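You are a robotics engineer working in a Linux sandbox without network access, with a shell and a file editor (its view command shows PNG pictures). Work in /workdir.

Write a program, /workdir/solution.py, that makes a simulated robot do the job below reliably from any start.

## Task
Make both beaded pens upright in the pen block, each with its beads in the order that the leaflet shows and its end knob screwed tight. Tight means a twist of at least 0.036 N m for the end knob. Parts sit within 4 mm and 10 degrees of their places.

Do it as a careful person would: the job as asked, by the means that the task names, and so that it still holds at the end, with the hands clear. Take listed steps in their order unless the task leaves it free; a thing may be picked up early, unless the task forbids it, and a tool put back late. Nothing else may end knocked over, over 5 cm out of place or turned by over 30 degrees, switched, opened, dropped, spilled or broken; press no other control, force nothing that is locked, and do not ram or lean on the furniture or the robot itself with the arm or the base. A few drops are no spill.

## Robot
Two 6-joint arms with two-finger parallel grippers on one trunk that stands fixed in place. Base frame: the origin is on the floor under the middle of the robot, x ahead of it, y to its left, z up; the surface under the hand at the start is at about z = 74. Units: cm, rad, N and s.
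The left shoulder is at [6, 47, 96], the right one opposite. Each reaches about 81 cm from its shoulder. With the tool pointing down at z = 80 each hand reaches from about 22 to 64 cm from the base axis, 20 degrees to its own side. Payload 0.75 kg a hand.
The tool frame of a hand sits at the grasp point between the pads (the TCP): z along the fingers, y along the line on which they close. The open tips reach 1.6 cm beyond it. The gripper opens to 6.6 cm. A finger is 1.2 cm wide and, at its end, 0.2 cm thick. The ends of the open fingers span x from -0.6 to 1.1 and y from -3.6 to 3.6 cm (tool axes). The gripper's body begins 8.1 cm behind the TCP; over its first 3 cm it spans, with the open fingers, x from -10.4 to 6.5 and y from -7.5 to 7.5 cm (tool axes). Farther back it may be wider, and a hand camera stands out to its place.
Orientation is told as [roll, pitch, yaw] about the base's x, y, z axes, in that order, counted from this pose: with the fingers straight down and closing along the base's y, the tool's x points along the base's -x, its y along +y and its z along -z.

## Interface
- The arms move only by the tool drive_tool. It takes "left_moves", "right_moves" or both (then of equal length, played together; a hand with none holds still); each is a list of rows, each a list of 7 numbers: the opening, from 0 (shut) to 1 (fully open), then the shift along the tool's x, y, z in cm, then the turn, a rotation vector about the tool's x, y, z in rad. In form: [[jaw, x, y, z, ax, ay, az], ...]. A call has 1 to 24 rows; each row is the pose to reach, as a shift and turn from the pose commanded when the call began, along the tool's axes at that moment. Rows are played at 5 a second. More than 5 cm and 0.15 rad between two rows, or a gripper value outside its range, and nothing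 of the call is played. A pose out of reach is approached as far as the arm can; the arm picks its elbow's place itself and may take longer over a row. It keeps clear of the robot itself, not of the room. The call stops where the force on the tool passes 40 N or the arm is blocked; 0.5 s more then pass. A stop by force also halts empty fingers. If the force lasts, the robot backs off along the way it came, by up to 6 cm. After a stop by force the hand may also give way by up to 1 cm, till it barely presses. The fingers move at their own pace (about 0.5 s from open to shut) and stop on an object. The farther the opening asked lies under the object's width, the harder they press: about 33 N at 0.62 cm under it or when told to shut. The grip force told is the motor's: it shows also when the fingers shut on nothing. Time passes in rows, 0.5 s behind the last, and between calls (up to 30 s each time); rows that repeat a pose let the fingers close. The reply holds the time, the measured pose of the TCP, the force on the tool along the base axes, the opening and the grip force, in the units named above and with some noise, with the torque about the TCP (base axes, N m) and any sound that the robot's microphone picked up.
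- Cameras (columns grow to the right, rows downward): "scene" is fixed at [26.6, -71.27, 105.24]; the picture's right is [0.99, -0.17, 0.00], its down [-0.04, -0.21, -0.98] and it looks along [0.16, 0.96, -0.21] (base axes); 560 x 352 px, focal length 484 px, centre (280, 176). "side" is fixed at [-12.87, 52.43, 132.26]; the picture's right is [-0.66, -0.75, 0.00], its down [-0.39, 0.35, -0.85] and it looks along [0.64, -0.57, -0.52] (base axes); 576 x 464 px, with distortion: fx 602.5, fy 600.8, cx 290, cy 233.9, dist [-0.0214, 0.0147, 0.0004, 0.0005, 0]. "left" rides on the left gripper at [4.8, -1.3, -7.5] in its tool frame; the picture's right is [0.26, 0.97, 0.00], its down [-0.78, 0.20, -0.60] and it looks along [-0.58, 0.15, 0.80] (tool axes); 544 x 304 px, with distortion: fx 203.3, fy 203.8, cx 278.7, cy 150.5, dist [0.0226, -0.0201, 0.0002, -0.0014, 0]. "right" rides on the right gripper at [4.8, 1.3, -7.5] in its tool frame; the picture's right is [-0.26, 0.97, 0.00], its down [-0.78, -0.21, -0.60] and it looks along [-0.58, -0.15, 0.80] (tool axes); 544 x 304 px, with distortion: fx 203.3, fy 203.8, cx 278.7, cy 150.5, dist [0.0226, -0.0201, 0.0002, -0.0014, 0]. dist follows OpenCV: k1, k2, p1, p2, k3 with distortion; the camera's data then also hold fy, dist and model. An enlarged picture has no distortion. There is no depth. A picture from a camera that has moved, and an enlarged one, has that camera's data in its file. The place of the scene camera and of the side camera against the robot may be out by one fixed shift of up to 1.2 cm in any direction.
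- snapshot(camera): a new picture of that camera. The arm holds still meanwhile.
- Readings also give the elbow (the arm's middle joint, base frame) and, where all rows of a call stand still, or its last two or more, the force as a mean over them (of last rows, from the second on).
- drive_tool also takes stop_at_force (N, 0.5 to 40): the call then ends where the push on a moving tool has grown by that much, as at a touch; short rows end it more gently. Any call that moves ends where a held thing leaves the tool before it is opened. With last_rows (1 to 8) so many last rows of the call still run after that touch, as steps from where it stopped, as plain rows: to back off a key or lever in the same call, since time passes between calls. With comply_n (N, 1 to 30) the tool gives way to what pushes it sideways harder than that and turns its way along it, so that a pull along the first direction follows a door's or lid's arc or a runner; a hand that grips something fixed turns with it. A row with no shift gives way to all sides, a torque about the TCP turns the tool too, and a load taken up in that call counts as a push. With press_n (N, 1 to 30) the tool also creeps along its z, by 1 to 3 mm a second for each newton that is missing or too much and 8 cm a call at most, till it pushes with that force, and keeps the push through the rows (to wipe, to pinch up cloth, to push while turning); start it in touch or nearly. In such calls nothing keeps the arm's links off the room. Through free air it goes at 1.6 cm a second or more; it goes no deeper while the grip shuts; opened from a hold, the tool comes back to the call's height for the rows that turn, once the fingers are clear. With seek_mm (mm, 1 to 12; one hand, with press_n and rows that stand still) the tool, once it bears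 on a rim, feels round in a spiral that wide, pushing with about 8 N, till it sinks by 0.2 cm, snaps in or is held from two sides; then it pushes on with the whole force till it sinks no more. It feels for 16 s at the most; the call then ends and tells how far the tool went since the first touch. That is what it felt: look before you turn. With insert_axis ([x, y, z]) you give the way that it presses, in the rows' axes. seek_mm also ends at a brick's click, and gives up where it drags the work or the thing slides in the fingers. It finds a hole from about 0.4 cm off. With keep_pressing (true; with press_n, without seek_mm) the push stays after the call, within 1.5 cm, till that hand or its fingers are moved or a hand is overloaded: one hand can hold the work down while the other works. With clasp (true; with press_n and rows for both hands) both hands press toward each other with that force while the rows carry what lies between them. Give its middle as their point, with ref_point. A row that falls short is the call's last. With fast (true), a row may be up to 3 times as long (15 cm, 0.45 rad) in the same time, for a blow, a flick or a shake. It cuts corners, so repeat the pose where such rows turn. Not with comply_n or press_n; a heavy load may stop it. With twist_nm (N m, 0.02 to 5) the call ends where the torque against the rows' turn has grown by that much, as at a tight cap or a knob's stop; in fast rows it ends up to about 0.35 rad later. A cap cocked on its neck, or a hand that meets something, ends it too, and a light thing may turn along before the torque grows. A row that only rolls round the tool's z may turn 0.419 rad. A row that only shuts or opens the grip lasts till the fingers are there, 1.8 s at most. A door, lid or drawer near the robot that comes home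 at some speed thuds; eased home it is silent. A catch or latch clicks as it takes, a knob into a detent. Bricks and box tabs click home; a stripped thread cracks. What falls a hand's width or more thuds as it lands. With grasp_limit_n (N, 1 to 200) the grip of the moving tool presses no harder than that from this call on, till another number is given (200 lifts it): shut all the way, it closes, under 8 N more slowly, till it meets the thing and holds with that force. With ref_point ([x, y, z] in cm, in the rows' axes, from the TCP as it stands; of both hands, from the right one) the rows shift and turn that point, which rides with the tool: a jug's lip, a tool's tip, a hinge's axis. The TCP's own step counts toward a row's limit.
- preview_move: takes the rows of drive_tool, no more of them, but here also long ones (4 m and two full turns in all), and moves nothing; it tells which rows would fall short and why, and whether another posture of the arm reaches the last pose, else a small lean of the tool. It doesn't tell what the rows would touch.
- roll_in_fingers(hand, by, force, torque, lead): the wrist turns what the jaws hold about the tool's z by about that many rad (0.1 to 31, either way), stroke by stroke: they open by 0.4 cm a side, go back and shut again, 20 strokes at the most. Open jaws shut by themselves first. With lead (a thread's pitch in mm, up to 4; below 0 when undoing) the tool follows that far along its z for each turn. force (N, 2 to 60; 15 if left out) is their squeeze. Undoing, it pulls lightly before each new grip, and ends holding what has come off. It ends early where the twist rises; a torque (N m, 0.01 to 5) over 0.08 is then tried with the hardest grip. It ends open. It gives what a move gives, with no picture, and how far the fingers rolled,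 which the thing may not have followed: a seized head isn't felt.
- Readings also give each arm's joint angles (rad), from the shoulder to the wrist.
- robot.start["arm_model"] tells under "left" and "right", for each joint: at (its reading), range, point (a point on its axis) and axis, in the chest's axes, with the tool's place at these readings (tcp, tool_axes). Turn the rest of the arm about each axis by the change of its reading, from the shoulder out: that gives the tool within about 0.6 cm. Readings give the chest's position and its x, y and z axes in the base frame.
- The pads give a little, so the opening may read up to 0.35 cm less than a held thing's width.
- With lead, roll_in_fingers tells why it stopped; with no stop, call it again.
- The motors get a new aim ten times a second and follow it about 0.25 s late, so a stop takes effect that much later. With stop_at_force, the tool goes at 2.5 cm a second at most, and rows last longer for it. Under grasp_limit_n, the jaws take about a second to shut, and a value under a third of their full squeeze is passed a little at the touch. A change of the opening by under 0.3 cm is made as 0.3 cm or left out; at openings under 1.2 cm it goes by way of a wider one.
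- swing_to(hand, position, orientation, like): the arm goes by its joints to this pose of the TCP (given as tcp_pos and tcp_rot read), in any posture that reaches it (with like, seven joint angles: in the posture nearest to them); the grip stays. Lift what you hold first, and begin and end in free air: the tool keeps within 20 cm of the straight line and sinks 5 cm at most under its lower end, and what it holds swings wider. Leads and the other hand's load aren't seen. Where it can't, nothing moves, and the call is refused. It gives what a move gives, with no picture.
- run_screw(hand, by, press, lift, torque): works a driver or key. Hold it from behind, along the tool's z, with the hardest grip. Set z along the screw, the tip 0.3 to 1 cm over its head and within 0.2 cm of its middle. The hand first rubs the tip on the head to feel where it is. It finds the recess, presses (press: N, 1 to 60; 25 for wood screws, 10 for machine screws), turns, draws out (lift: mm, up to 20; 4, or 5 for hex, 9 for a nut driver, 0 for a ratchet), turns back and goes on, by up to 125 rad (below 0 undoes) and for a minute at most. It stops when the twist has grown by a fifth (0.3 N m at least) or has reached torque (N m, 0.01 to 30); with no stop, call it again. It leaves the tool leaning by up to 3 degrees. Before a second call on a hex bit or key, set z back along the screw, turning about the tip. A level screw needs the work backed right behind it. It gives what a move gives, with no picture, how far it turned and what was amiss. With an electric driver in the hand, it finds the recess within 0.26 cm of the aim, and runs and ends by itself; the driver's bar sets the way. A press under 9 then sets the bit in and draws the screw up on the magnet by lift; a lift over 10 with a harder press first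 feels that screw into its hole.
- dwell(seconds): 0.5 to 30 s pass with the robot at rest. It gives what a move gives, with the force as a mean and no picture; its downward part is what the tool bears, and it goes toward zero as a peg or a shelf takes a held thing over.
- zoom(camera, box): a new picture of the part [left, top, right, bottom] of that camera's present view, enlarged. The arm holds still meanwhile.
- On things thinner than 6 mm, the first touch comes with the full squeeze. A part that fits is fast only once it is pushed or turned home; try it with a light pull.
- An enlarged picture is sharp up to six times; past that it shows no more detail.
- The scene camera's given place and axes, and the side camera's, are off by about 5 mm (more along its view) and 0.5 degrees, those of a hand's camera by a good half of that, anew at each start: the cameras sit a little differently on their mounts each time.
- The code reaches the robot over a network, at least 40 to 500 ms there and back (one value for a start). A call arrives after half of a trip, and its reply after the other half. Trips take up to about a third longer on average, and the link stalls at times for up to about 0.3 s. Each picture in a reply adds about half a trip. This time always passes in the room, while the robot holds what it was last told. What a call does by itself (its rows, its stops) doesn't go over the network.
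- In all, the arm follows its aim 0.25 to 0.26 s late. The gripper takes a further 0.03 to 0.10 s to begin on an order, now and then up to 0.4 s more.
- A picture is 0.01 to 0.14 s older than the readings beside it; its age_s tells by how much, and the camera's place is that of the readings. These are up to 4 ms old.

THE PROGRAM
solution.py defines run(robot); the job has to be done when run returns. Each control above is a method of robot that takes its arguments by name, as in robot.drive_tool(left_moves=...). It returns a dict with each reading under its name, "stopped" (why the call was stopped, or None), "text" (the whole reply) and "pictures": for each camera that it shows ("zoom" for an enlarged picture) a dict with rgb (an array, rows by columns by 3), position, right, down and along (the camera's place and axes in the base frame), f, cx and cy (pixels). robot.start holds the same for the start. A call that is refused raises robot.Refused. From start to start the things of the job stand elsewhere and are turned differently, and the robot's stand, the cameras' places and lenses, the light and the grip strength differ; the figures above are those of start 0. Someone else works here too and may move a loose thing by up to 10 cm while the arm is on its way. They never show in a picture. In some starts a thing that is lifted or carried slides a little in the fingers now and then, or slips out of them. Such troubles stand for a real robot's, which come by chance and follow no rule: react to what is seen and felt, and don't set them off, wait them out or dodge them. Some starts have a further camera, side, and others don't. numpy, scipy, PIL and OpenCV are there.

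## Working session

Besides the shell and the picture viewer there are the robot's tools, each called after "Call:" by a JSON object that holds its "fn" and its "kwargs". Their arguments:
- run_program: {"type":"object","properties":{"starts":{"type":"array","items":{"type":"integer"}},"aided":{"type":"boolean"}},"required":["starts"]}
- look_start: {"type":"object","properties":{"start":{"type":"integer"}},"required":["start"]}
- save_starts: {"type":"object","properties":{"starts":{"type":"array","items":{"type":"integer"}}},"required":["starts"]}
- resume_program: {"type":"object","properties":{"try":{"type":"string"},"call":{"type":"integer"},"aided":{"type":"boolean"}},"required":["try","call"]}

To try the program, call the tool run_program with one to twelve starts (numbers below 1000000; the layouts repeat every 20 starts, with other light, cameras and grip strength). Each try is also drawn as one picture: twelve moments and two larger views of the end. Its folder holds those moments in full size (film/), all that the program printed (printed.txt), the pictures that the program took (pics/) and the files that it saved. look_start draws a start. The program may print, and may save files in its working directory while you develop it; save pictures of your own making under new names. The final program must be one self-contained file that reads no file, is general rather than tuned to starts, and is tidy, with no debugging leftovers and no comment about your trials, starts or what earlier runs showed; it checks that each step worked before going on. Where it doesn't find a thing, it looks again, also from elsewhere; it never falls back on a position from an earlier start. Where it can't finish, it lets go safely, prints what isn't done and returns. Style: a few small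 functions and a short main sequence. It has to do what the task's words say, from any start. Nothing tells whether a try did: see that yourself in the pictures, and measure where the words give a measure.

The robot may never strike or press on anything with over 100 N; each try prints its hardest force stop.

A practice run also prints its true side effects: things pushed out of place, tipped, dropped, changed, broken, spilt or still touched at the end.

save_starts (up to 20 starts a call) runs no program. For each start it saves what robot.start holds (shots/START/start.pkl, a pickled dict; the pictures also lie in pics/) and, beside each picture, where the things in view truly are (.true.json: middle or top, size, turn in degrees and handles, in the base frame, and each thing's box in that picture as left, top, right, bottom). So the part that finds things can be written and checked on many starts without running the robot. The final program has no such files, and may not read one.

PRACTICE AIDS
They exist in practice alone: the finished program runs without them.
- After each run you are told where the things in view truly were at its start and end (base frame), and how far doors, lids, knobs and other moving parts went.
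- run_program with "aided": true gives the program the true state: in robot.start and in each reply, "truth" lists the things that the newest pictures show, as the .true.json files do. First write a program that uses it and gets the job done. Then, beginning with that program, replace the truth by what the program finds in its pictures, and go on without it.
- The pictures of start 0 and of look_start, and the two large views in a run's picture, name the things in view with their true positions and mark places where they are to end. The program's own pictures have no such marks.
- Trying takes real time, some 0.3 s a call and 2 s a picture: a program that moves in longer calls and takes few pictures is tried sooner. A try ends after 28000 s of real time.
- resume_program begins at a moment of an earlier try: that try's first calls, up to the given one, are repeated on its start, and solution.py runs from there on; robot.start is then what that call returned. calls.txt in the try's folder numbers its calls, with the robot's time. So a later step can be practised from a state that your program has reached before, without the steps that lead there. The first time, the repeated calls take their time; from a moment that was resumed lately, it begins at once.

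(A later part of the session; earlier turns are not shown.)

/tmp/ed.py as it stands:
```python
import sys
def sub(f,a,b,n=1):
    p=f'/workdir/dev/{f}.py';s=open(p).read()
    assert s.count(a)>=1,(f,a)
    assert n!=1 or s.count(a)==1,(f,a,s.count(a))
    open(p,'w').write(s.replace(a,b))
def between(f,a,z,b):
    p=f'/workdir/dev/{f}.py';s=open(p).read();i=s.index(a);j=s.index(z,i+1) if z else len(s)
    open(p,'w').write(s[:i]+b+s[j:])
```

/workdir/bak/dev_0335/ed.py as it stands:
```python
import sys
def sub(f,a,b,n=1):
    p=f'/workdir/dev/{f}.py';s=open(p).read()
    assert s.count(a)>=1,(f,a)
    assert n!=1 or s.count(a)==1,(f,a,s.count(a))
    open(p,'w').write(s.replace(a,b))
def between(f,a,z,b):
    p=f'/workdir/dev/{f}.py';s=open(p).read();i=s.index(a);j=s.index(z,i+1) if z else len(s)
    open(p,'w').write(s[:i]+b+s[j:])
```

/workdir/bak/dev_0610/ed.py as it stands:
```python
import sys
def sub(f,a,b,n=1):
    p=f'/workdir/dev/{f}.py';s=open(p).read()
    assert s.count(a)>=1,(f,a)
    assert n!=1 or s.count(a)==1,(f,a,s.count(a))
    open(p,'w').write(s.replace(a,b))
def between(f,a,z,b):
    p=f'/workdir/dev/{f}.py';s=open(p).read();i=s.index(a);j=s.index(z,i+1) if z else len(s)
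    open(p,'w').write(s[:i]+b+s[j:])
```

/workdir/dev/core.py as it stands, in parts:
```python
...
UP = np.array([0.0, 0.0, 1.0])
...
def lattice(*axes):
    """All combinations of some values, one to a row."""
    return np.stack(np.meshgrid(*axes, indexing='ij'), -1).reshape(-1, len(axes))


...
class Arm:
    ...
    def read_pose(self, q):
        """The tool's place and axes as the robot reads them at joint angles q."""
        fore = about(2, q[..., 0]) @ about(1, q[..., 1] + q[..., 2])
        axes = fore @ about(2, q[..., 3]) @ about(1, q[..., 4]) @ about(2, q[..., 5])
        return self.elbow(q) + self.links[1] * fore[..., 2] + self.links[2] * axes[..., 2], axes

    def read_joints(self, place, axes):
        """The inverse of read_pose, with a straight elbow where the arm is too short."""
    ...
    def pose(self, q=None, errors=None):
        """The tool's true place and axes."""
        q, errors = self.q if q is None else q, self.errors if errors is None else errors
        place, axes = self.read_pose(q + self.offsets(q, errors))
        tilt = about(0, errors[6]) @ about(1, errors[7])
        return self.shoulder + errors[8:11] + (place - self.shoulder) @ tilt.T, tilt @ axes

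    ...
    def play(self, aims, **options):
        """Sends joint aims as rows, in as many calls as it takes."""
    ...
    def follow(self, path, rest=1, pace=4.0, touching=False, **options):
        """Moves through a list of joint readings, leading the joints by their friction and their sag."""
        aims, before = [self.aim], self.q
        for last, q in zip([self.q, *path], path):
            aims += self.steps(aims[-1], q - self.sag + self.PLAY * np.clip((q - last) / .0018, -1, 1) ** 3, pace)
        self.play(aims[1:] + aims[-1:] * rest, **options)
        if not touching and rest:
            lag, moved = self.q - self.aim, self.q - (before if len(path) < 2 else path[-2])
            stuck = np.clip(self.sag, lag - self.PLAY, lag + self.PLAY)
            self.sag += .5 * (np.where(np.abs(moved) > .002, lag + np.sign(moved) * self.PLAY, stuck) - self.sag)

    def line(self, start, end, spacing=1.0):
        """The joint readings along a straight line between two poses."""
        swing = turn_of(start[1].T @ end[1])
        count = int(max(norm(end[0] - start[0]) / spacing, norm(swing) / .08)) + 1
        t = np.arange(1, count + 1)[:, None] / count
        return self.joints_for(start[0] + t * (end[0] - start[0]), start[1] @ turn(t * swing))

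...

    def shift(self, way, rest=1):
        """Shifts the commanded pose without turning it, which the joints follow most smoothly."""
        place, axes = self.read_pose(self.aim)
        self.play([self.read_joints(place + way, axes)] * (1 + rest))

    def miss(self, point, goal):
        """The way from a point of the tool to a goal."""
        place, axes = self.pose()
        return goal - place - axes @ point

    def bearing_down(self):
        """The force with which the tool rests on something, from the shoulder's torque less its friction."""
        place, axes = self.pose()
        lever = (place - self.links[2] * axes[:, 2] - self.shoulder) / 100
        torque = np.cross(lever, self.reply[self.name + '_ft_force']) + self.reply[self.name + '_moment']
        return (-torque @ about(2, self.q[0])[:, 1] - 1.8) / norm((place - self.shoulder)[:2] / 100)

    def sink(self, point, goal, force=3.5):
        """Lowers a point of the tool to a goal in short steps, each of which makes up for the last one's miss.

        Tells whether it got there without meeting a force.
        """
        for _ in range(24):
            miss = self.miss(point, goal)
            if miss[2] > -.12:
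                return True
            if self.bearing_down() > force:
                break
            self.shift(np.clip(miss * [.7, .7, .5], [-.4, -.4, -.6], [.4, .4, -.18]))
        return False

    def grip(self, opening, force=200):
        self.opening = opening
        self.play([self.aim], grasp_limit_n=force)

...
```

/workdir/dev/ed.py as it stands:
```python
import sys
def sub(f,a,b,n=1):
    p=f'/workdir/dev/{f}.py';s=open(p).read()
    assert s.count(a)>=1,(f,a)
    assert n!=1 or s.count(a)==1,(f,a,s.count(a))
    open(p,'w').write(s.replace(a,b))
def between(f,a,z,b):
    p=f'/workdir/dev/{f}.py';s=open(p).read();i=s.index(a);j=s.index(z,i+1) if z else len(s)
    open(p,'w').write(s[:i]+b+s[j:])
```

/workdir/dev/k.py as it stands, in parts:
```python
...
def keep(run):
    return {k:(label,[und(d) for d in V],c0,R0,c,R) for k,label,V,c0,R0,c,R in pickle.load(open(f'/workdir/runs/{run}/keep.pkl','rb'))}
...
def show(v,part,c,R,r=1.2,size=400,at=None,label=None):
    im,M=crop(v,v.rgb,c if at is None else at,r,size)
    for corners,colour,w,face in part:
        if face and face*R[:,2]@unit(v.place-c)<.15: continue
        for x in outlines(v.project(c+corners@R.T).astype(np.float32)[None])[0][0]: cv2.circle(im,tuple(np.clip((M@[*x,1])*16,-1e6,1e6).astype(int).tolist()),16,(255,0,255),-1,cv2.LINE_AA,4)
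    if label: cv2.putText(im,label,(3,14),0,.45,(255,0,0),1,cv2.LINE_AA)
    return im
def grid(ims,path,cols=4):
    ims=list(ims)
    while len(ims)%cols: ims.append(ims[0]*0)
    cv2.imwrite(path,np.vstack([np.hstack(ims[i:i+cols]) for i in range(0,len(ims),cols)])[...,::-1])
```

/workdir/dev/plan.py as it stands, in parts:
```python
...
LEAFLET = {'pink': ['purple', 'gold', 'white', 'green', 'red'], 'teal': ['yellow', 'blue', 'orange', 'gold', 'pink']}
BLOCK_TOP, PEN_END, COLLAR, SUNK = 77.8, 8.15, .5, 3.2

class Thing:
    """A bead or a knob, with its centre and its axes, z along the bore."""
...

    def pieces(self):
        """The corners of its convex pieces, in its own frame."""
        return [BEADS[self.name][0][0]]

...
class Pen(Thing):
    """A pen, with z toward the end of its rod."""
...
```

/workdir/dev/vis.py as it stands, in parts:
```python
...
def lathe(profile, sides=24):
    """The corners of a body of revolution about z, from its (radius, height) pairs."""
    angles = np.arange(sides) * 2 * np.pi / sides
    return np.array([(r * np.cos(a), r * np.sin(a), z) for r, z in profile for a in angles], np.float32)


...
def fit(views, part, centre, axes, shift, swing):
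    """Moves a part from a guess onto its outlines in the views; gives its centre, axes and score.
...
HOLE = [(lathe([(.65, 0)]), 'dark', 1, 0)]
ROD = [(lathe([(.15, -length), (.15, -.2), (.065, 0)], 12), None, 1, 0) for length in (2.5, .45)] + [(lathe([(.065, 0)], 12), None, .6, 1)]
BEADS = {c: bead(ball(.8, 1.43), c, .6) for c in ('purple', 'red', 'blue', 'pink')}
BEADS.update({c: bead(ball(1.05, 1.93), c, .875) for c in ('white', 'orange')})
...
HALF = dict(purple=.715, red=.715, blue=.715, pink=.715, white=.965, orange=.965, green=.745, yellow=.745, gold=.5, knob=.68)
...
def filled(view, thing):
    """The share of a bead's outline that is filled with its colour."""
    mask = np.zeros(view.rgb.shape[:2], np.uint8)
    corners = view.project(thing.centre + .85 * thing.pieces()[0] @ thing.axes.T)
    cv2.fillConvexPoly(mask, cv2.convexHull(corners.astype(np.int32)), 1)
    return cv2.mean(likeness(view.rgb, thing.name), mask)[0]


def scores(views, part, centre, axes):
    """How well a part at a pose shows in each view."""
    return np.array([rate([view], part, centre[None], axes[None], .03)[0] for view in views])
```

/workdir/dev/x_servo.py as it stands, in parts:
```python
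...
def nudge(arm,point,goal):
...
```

```bash
cd /workdir; cat > dev/_e.py <<'EOF'
from ed import *
# ---- core
between('core',"        if not touching and rest:\n","    def line(",'''        if not touching:
            self.learn_sag(before if len(path) < 2 else path[-2], .5)

    def learn_sag(self, before, gain):
        """Corrects the joints' sag by where a move from some readings has brought them to rest."""
        lag, moved = self.q - self.aim, self.q - before
        stuck = np.clip(self.sag, lag - self.PLAY, lag + self.PLAY)
        self.sag = np.where(np.abs(moved) > .0015, self.sag + gain * (lag + np.sign(moved) * self.PLAY - self.sag), stuck)

''')
between('core',"    def shift(","    def miss(","")
between('core',"    def bearing_down(","        place, axes = self.pose()\n        lever",'''    def nudge(self, point, goal):
        """Brings a point of the tool to a near goal, allowing for the joints' dead bands.

        The commanded pose is shifted and not turned, which the joints follow most smoothly.
        """
        (place, axes), before = self.read_pose(self.aim), self.q
        across = np.linspace(-.6, .6, 25)
        ways = lattice(across, across, [-1.2, -.8, -.4, -.2, 0, .2, .4, .8, 1.2])
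        aims = self.read_joints(place + self.miss(point, goal) + ways, axes)
        doubt = np.random.default_rng(0).standard_normal((3, 1, 6)) * .2 * self.PLAY
        middle = aims + self.sag + np.vstack([doubt, -doubt])
        places, tools = self.pose(np.clip(self.q, middle - self.PLAY, middle + self.PLAY))
        cost = (((places + tools @ point - goal) * [1, 1, .3]) ** 2).sum(2).mean(0) + .003 * (ways ** 2).sum(1)
        self.play([aims[cost.argmin()]] * 2)
        self.learn_sag(before, .7)

    def bearing_down(self):
        """The force with which the tool rests on something, from the shoulder's torque less its friction."""
''')
between('core',"    def sink(","    def grip(",'''    def sink(self, point, goal, below=0.0, force=3.5, slack=.08):
        """Lowers a point of the tool in short steps to a goal and on below it; tells whether it met no force.

        Just over the goal it lingers while it is off to the side by more than the slack.
        """
        sag, patience = self.sag, 5
        for _ in range(30):
            miss = self.miss(point, goal)
            if miss[2] > below - .12:
                return True
            if self.bearing_down() > force:
                break
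            step = np.clip(.5 * abs(miss[2]), .22, .55)
            if -.5 < miss[2] < -.08 and norm(miss[:2]) > slack and patience:
                step, patience = .03, patience - 1
            self.nudge(point, goal - min(miss[2] + step, below) * UP)
        self.sag = sag
        return False

''')
# ---- vis
sub('vis',"ROD = [(lathe([(.15, -length), (.15, -.2), (.065, 0)], 12), None, 1, 0) for length in (2.5, .45)] + [(lathe([(.065, 0)], 12), None, .6, 1)]\n",
"BARE_ROD = [(lathe([(.15, -.3), (.15, .3)], 12), None, 1, 0)]\n")
# ---- plan
sub('plan','''    def pieces(self):
        shaft =''','''    def end(self):
        """The shape of the free end of its rod, about the tip; with the last bead, once little of the rod is left."""
        free = PEN_END - COLLAR - 2 * sum(HALF[name] for name in self.beads)
        rod = [(lathe([(.15, -min(free, length)), (.15, -.2), (.065, 0)], 12), None, 1, 0) for length in (2.5, .45)]
        last = [(BEADS[name][0][0] - (free + HALF[name]) * UP, name, 1, 0) for name in self.beads[4:]]
        return rod + [(lathe([(.065, 0)], 12), None, .6, 1)] + last

    def pieces(self):
        shaft =''')
EOF
dev/py dev/_e.py; grep -n "ROD\b" dev/*.py | grep -v "^dev/[aetx][0-9n_]" | cut -c1-160; ls runs | tail -30; ls /tmp/bench*.pkl | head -30; cat dev/t4.py | head -40
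```

```text
dev/_e.py:54:sub('vis',"ROD = [(lathe([(.15, -length), (.15, -.2), (.065, 0)], 12), None, 1, 0) for length in (2.5, .45)] + [(lathe([(.065, 0)], 12), None, .6, 
dev/_e.py:55:"BARE_ROD = [(lathe([(.15, -.3), (.15, .3)], 12), None, 1, 0)]\n")
dev/act.py:361:    found = max((fit(views, ROD, tip + shift, np.eye(3), [.35, .35, doubt], [.02, .02, 0]) for shift in .45 * lattice([-1, 1], [-1, 1], [0])), ke
dev/act.py:363:    found = max((fit(views, ROD, guess + z * doubt * UP, found[1], [.06, .06, doubt / 2], [.01, .01, 0]) for z in (0, -1, 1)), key=lambda f: f[2]
dev/act.py:364:    if scores(views, ROD, *found[:2]).min() < .35:
dev/act.py:408:    found = fit([view], ROD[1:], centre + length * axes[:, 2], axes, [.04, .04, .1], [.03, .03, 0])
dev/vis.py:104:BARE_ROD = [(lathe([(.15, -.3), (.15, .3)], 12), None, 1, 0)]
029_start8
030_start0
031_start0
031_start5
031_start8
032_start0
033_start0
033_start5
033_start8
034_start0
035_start0
036_start0
036_start5
037_start0
038_start0
038_start5
038_start8
039_start5
040_start5
041_start5
042_start0
042_start13
042_start15
042_start18
042_start2
042_start9
043_start0
043_start13
043_start18
043_start2
/tmp/bench0.pkl
/tmp/bench1.pkl
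/tmp/bench10.pkl
/tmp/bench11.pkl
/tmp/bench12.pkl
/tmp/bench13.pkl
/tmp/bench14.pkl
/tmp/bench15.pkl
/tmp/bench16.pkl
/tmp/bench17.pkl
/tmp/bench18.pkl
/tmp/bench19.pkl
/tmp/bench2.pkl
/tmp/bench3.pkl
/tmp/bench4.pkl
/tmp/bench5.pkl
/tmp/bench6.pkl
/tmp/bench7.pkl
/tmp/bench8.pkl
/tmp/bench9.pkl
exec(open('/workdir/dev/an4.py').read().split('last=D')[0])
T=np.array([tau(d) for d in D]);print(np.percentile(T[:109],[1,50,99],axis=0),np.percentile(T[109:],[1,50,99],axis=0))
```

```bash
cd /workdir; cat > dev/an11.py <<'EOF'
from k import *
import glob
ims=[]
for run in sorted(glob.glob('/workdir/runs/04[012]_*')):
    run=run.split('/')[-1];K=keep(run);seen=False;n=0
    L=open(f'/workdir/runs/{run}/log.txt').read().split('\n');pen=None;where={}
    for l in L:
        if '==' in l: pen=l.split()[-2] if 'close' in l else None
        if 'hover_over_rod' in l and pen: where[int(l.split('#')[1].split()[0])]=pen
    for k,name in where.items():
        label,V,c0,R0,c,R=K[k];shape=Pen(name,0,beads=LEAFLET[name]).end();tip=c0*1;doubt=.3
        found = max((fit(V, shape, tip + shift, np.eye(3), [.35, .35, doubt], [.02, .02, 0]) for shift in .45 * lattice([-1, 1], [-1, 1], [0])), key=lambda f: f[2])
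        f1=found
        guess = np.append(found[0][:2], tip[2])
        found = max((fit(V, shape, guess + z * doubt * UP, found[1], [.06, .06, doubt / 2], [.01, .01, 0]) for z in (0, -1, 1)), key=lambda f: f[2])
        print(run,k,name,c,'new',found[0]-c,'first',f1[0]-c,scores(V,shape,*found[:2]))
        ims+=[show(v,shape,*found[:2],r=1.5,size=260,at=found[0]-.5*UP,label=f'{run} {k}') for v in V]
grid(ims,'/workdir/v/t.jpg',6)
EOF
dev/py dev/an11.py
```

```text
040_start5 8 pink [42.26 -6.67 90.94] new [-0.02  0.   -0.15] first [-0.01 -0.   -0.16] [1.25 1.58]
041_start5 8 pink [42.38 -6.41 91.  ] new [-0.02 -0.01 -0.14] first [-0.02 -0.01 -0.14] [1.3  1.55]
041_start5 19 teal [ 42.71 -14.83  90.97] new [-0.02 -0.01 -0.12] first [-0.02 -0.01 -0.12] [1.33 1.5 ]
042_start13 110 pink [39.31  5.39 90.88] new [-0.02  0.03 -0.12] first [-0.02  0.03 -0.12] [1.43 1.68]
042_start15 93 pink [39.95 -8.03 92.18] new [-0.01 -0.   -0.17] first [-0.01 -0.   -0.17] [1.23 1.66]
042_start15 109 teal [40.12  7.89 91.81] new [ 0.04  0.09 -0.02] first [ 0.04  0.09 -0.03] [1.24 1.32]
042_start9 93 pink [39.99  8.22 92.15] new [ 0.26 -0.17 -0.1 ] first [ 0.26 -0.17 -0.1 ] [1.35 1.53]
042_start9 96 pink [40.12  8.02 91.56] new [ 0.    0.01 -0.04] first [ 0.    0.01 -0.04] [0.9  1.69]
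```

View /workdir/v/t.jpg

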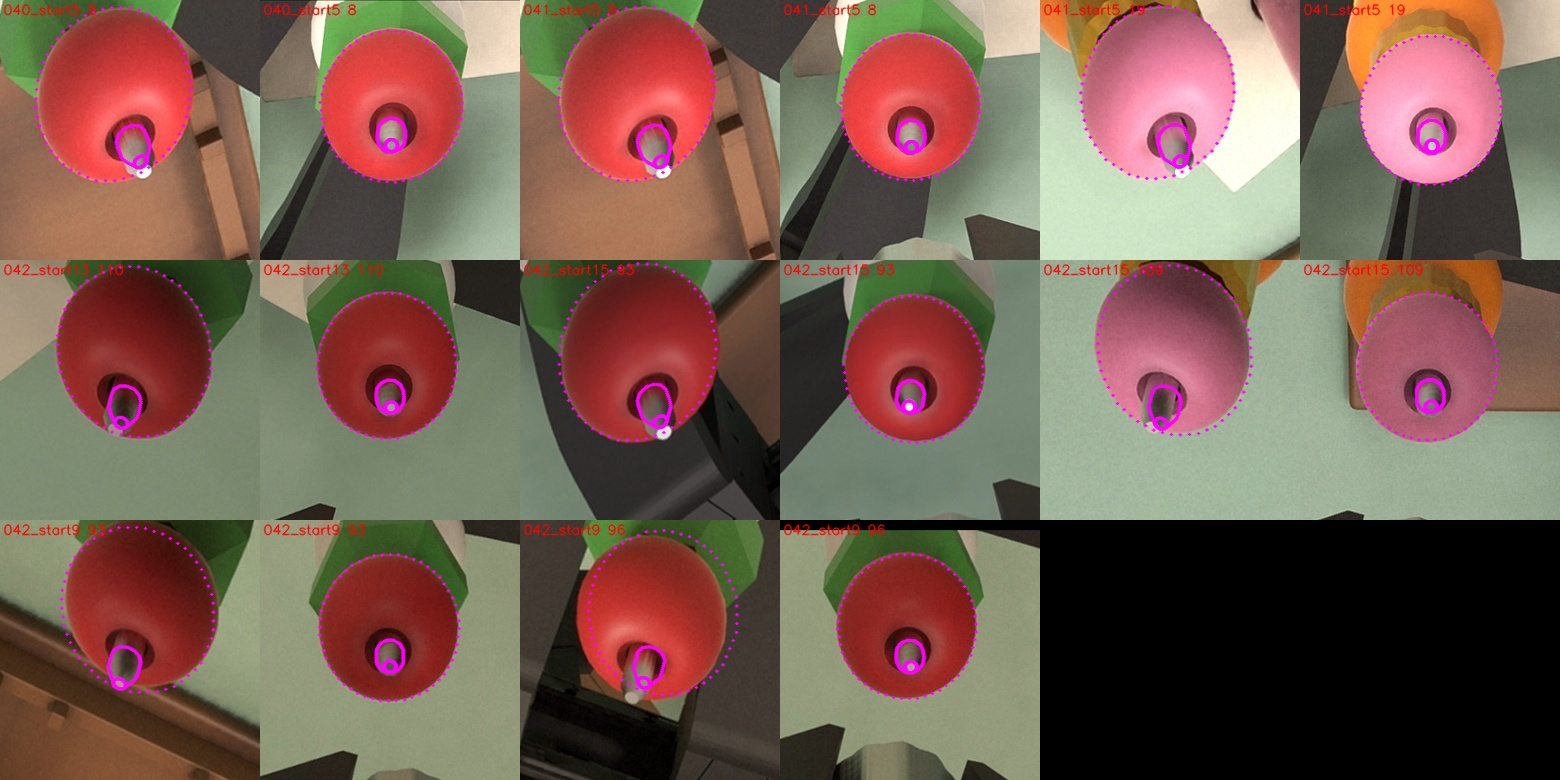

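```bash
cd /workdir; for s in 15 13 9; do grep -h "seat" runs/042_start$s/log.txt | sed 's/.*seat//' | cut -c1-90; echo; done; grep -h "hover_over_rod" runs/042_start15/log.txt | cut -c1-120
```

```text
 [57.86 -2.74 83.92] moved [ 0.22 -0.25 -0.11] tilt 0 sc [0.59] filled 0.99
 [50.84 -7.34 84.05] moved [-0.06 -0.25  0.06] tilt 1 sc [0.63] filled 0.96
 [57.42 -2.44 85.07] moved [-0.24  0.21 -0.09] tilt 2 sc [0.57] filled 0.96
 [50.91 -7.31 85.38] moved [ 0.06 -0.07 -0.08] tilt 1 sc [0.67] filled 0.95
 [57.14 -2.62 86.57] moved [-0.14 -0.14 -0.1 ] tilt 0 sc [0.37] filled 0.74
 [50.91 -7.53 87.03] moved [ 0.25 -0.23 -0.15] tilt 1 sc [0.51] filled 0.96
 [56.97 -2.62 88.29] moved [-0.13 -0.11 -0.07] tilt 1 sc [0.64] filled 0.95
 [50.58 -7.84 88.56] moved [-0.11 -0.19 -0.09] tilt 0 sc [0.53] filled 0.92
 [56.98 -2.55 89.63] moved [ 0.05  0.03 -0.18] tilt 1 sc [0.44] filled 0.94
 [50.71 -7.9  89.68] moved [ 0.09  0.03 -0.12] tilt 1 sc [0.64] filled 0.98

 [39.53  5.63 83.87] moved [-0.01  0.06 -0.07] tilt 1 sc [0.5] filled 0.95
 [47.37  4.23 84.  ] moved [ 0.   -0.06  0.13] tilt 0 sc [0.6] filled 0.99
 [39.58  5.69 85.06] moved [-0.04  0.12 -0.1 ] tilt 1 sc [0.57] filled 0.94
 [47.56  4.42 85.31] moved [ 0.19  0.22 -0.16] tilt 1 sc [0.57] filled 0.95
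 [39.56  5.62 86.53] moved [ 0.02  0.21 -0.1 ] tilt 0 sc [0.5] filled 0.65
 [47.48  4.39 86.99] moved [ 0.13  0.14 -0.13] tilt 0 sc [0.57] filled 0.98
 [39.41  5.3  88.29] moved [ 0.   -0.04 -0.04] tilt 1 sc [0.63] filled 0.97
 [47.43  4.49 88.46] moved [ 0.    0.38 -0.14] tilt 2 sc [0.6] filled 0.95
 [39.46  5.17 89.6 ] moved [ 0.05 -0.11 -0.19] tilt 1 sc [0.52] filled 0.96
 [47.5   4.06 89.65] moved [ 0.   -0.   -0.15] tilt 1 sc [0.52] filled 0.93
ed else .05) else 0

 [48.77 -3.24 83.86] moved [-0.02 -0.   -0.09] tilt 1 sc [0.43] filled 0.89
 [56.46 -5.26 83.97] moved [-0.01 -0.03 -0.  ] tilt 2 sc [0.62] filled 0.98
 [48.66 -3.27 85.05] moved [-0.04 -0.04 -0.15] tilt 0 sc [0.65] filled 0.93
 [56.42 -5.02 85.35] moved [ 0.03  0.07 -0.09] tilt 1 sc [0.43] filled 0.96
 [48.72 -3.23 86.46] moved [-0.02  0.04 -0.16] tilt 0 sc [0.48] filled 0.51
 [56.47 -5.03 86.98] moved [ 0.1   0.11 -0.16] tilt 0 sc [0.57] filled 0.99
 [48.67 -3.27 88.28] moved [ 0.08  0.02 -0.03] tilt 0 sc [0.65] filled 0.94
 [56.53 -5.06 88.41] moved [ 0.07  0.01 -0.18] tilt 1 sc [0.62] filled 0.95
 [48.71 -3.14 89.57] moved [ 0.08  0.15 -0.24] tilt 0 sc [0.48] filled 0.97
 [56.47 -5.04 89.62] moved [ 0.04  0.08 -0.15] tilt 0 sc [0.47] filled 0.84

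 165   #19 hover_over_rod [57.76 -2.65 90.96] moved [-0.    0.   -0.06] tilt 0 sc [0.65 0.8 ]
 204   #26 hover_over_rod [50.78 -7.75 90.84] moved [-0.44 -0.22 -0.14] tilt 3 sc [0.75 0.63]
 241   #33 hover_over_rod [57.76 -2.63 90.87] moved [ 0.83  0.38 -0.1 ] tilt 0 sc [0.77 0.71]
 273   #40 hover_over_rod [50.8  -7.74 90.91] moved [-0.   -0.   -0.02] tilt 3 sc [0.68 0.79]
 309   #47 hover_over_rod [57.23 -2.49 90.93] moved [-0.   -0.   -0.05] tilt 2 sc [0.83 0.64]
 344   #54 hover_over_rod [50.74 -7.76 90.94] moved [-0.   -0.01 -0.09] tilt 4 sc [0.76 0.71]
 381   #61 hover_over_rod [57.   -2.55 90.88] moved [ 0.07  0.46 -0.1 ] tilt 2 sc [0.61 0.77]
 416   #68 hover_over_rod [50.75 -7.82 90.95] moved [-0.   -0.    0.02] tilt 4 sc [0.7  0.88]
 451   #75 hover_over_rod [56.89 -2.55 90.89] moved [-0.   -0.   -0.03] tilt 3 sc [0.64 0.85]
 486   #82 hover_over_rod [50.63 -7.92 90.88] moved [-0.   -0.   -0.04] tilt 5 sc [0.64 0.85]
 538   #93 hover_over_rod [39.95 -8.03 92.18] moved [ 0.   0.  -0.1] tilt 1 sc [0.83 0.73]
 691   #109 hover_over_rod [40.12  7.89 91.81] moved [-0.    0.   -0.07] tilt 2 sc [0.65 0.63]
```

```bash
cd /workdir; sed -i 's/BLOCK_TOP, PEN_END, COLLAR, SUNK = 77.8, 8.15, .5, 3.2/BLOCK_TOP, PEN_END, COLLAR, SUNK = 77.8, 8.15, .38, 3.2/' dev/plan.py; cat > dev/an9.py <<'EOF'
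from k import *
import glob
pos=[];neg=[];rng=np.random.default_rng(0)
for run in sorted(glob.glob('/workdir/runs/042_*')+glob.glob('/workdir/runs/033_*')):
    run=run.split('/')[-1];K=keep(run);name=None;n=0
    for k,(label,V,c0,R0,c,R) in K.items():
        if label in BEADS: name=label
        if label=='seat':
            def test(nm,p):
                c2,R2,s=fit(V,BEADS[nm][:1],p,R0,[.25,.25,.1],[.03,.03,.5]);return nm,s,fit(V,BARE_ROD,p,np.eye(3),[.2,.2,0],0)[2],filled(V[0],Thing(nm,c2,R2))
            pos.append(test(name,c0-.12*UP))
            if c[2]<88:
                for nm in ('white','gold','red','pink','orange','green'):
                    neg.append(test(nm,c+(HALF[name]+HALF[nm])*R[:,2]+rng.normal(0,.15,3)*[1,1,.3])+(name,))
for nm in sorted({p[0] for p in pos}): print('pos',nm,' '.join('%.2f/%.2f/%.1f'%p[1:] for p in pos if p[0]==nm))
for nm in sorted({p[0] for p in neg}):
    a=np.array([p[1:4] for p in neg if p[0]==nm and p[4]!=nm]);print('neg',nm,len(a),'outline',np.percentile(a[:,0],[50,90,100]),'rod',np.percentile(a[:,1],[0,10,50]),'filled',np.percentile(a[:,2],[50,90,100]),'diff',np.percentile(a[:,0]-a[:,1],[50,90,100]))
    print('     ',[(p[4],*np.round(p[1:4],2)) for p in neg if p[0]==nm and p[4]!=nm and p[1]-p[2]>.05 and p[3]>.3])
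EOF
dev/py dev/an9.py | sed 's/np.float64//g'
```

```text
pos blue 0.59/0.24/1.0 0.64/0.21/1.0 0.67/0.24/1.0 0.56/0.22/0.9 0.67/0.23/0.9 0.59/0.28/1.0 0.56/0.23/1.0 0.46/0.22/1.0
pos gold 0.56/0.29/1.0 0.60/0.26/0.9 0.58/0.27/0.9 0.51/0.32/0.9 0.55/0.26/0.9 0.47/0.31/0.9 0.55/0.24/0.9 0.60/0.25/0.9 0.58/0.27/1.0 0.51/0.25/0.9 0.55/0.26/0.9 0.56/0.23/1.0 0.64/0.27/0.9 0.62/0.29/1.0
pos green 0.66/0.22/0.9 0.67/0.25/1.0 0.64/0.23/0.9 0.61/0.18/1.0 0.63/0.14/0.9 0.65/0.28/0.9
pos orange 0.56/0.08/1.0 0.57/0.11/1.0 0.58/0.16/0.9 0.58/0.09/1.0 0.53/0.22/1.0 0.57/0.11/1.0
pos pink 0.65/0.30/1.0 0.64/0.17/1.0 0.50/0.22/0.9 0.59/0.23/1.0 0.46/0.24/0.8
pos purple 0.54/0.22/0.9 0.53/0.23/1.0 0.61/0.21/0.9 0.50/0.23/0.9 0.58/0.21/1.0 0.36/0.22/0.7 0.50/0.21/0.9 0.44/0.22/0.9
pos red 0.57/0.32/0.9 0.64/0.30/0.9 0.58/0.25/1.0 0.44/0.23/0.9 0.48/0.25/1.0
pos white 0.27/0.06/0.8 0.61/0.17/1.0 0.48/0.16/0.9 0.49/0.26/0.7 0.38/0.12/0.7 0.47/0.07/0.5
pos yellow 0.59/0.21/1.0 0.67/0.29/1.0 0.70/0.23/1.0 0.59/0.18/1.0 0.64/0.24/1.0 0.63/0.17/1.0 0.62/0.12/1.0 0.61/0.23/1.0
neg gold 36 outline [0.2  0.25 0.47] rod [0.24 0.27 0.3 ] filled [0.   0.18 0.93] diff [-0.1  -0.03  0.21]
      [('yellow', (0.47), (0.26), (0.93)), ('blue', (0.33), (0.28), (0.54))]
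neg green 44 outline [0.19 0.23 0.28] rod [0.23 0.27 0.31] filled [0.   0.   0.01] diff [-0.11 -0.06  0.01]
      []
neg orange 38 outline [0.17 0.2  0.22] rod [0.25 0.26 0.31] filled [0.   0.07 0.15] diff [-0.14 -0.08 -0.04]
      []
neg pink 44 outline [0.19 0.22 0.28] rod [0.22 0.27 0.31] filled [0.   0.   0.03] diff [-0.11 -0.05  0.01]
      []
neg red 44 outline [0.2  0.22 0.25] rod [0.23 0.27 0.31] filled [0.   0.01 0.03] diff [-0.11 -0.07 -0.03]
      []
neg white 38 outline [0.2  0.25 0.28] rod [0.23 0.26 0.31] filled [0.72 0.86 0.97] diff [-0.11 -0.05  0.03]
      []
```

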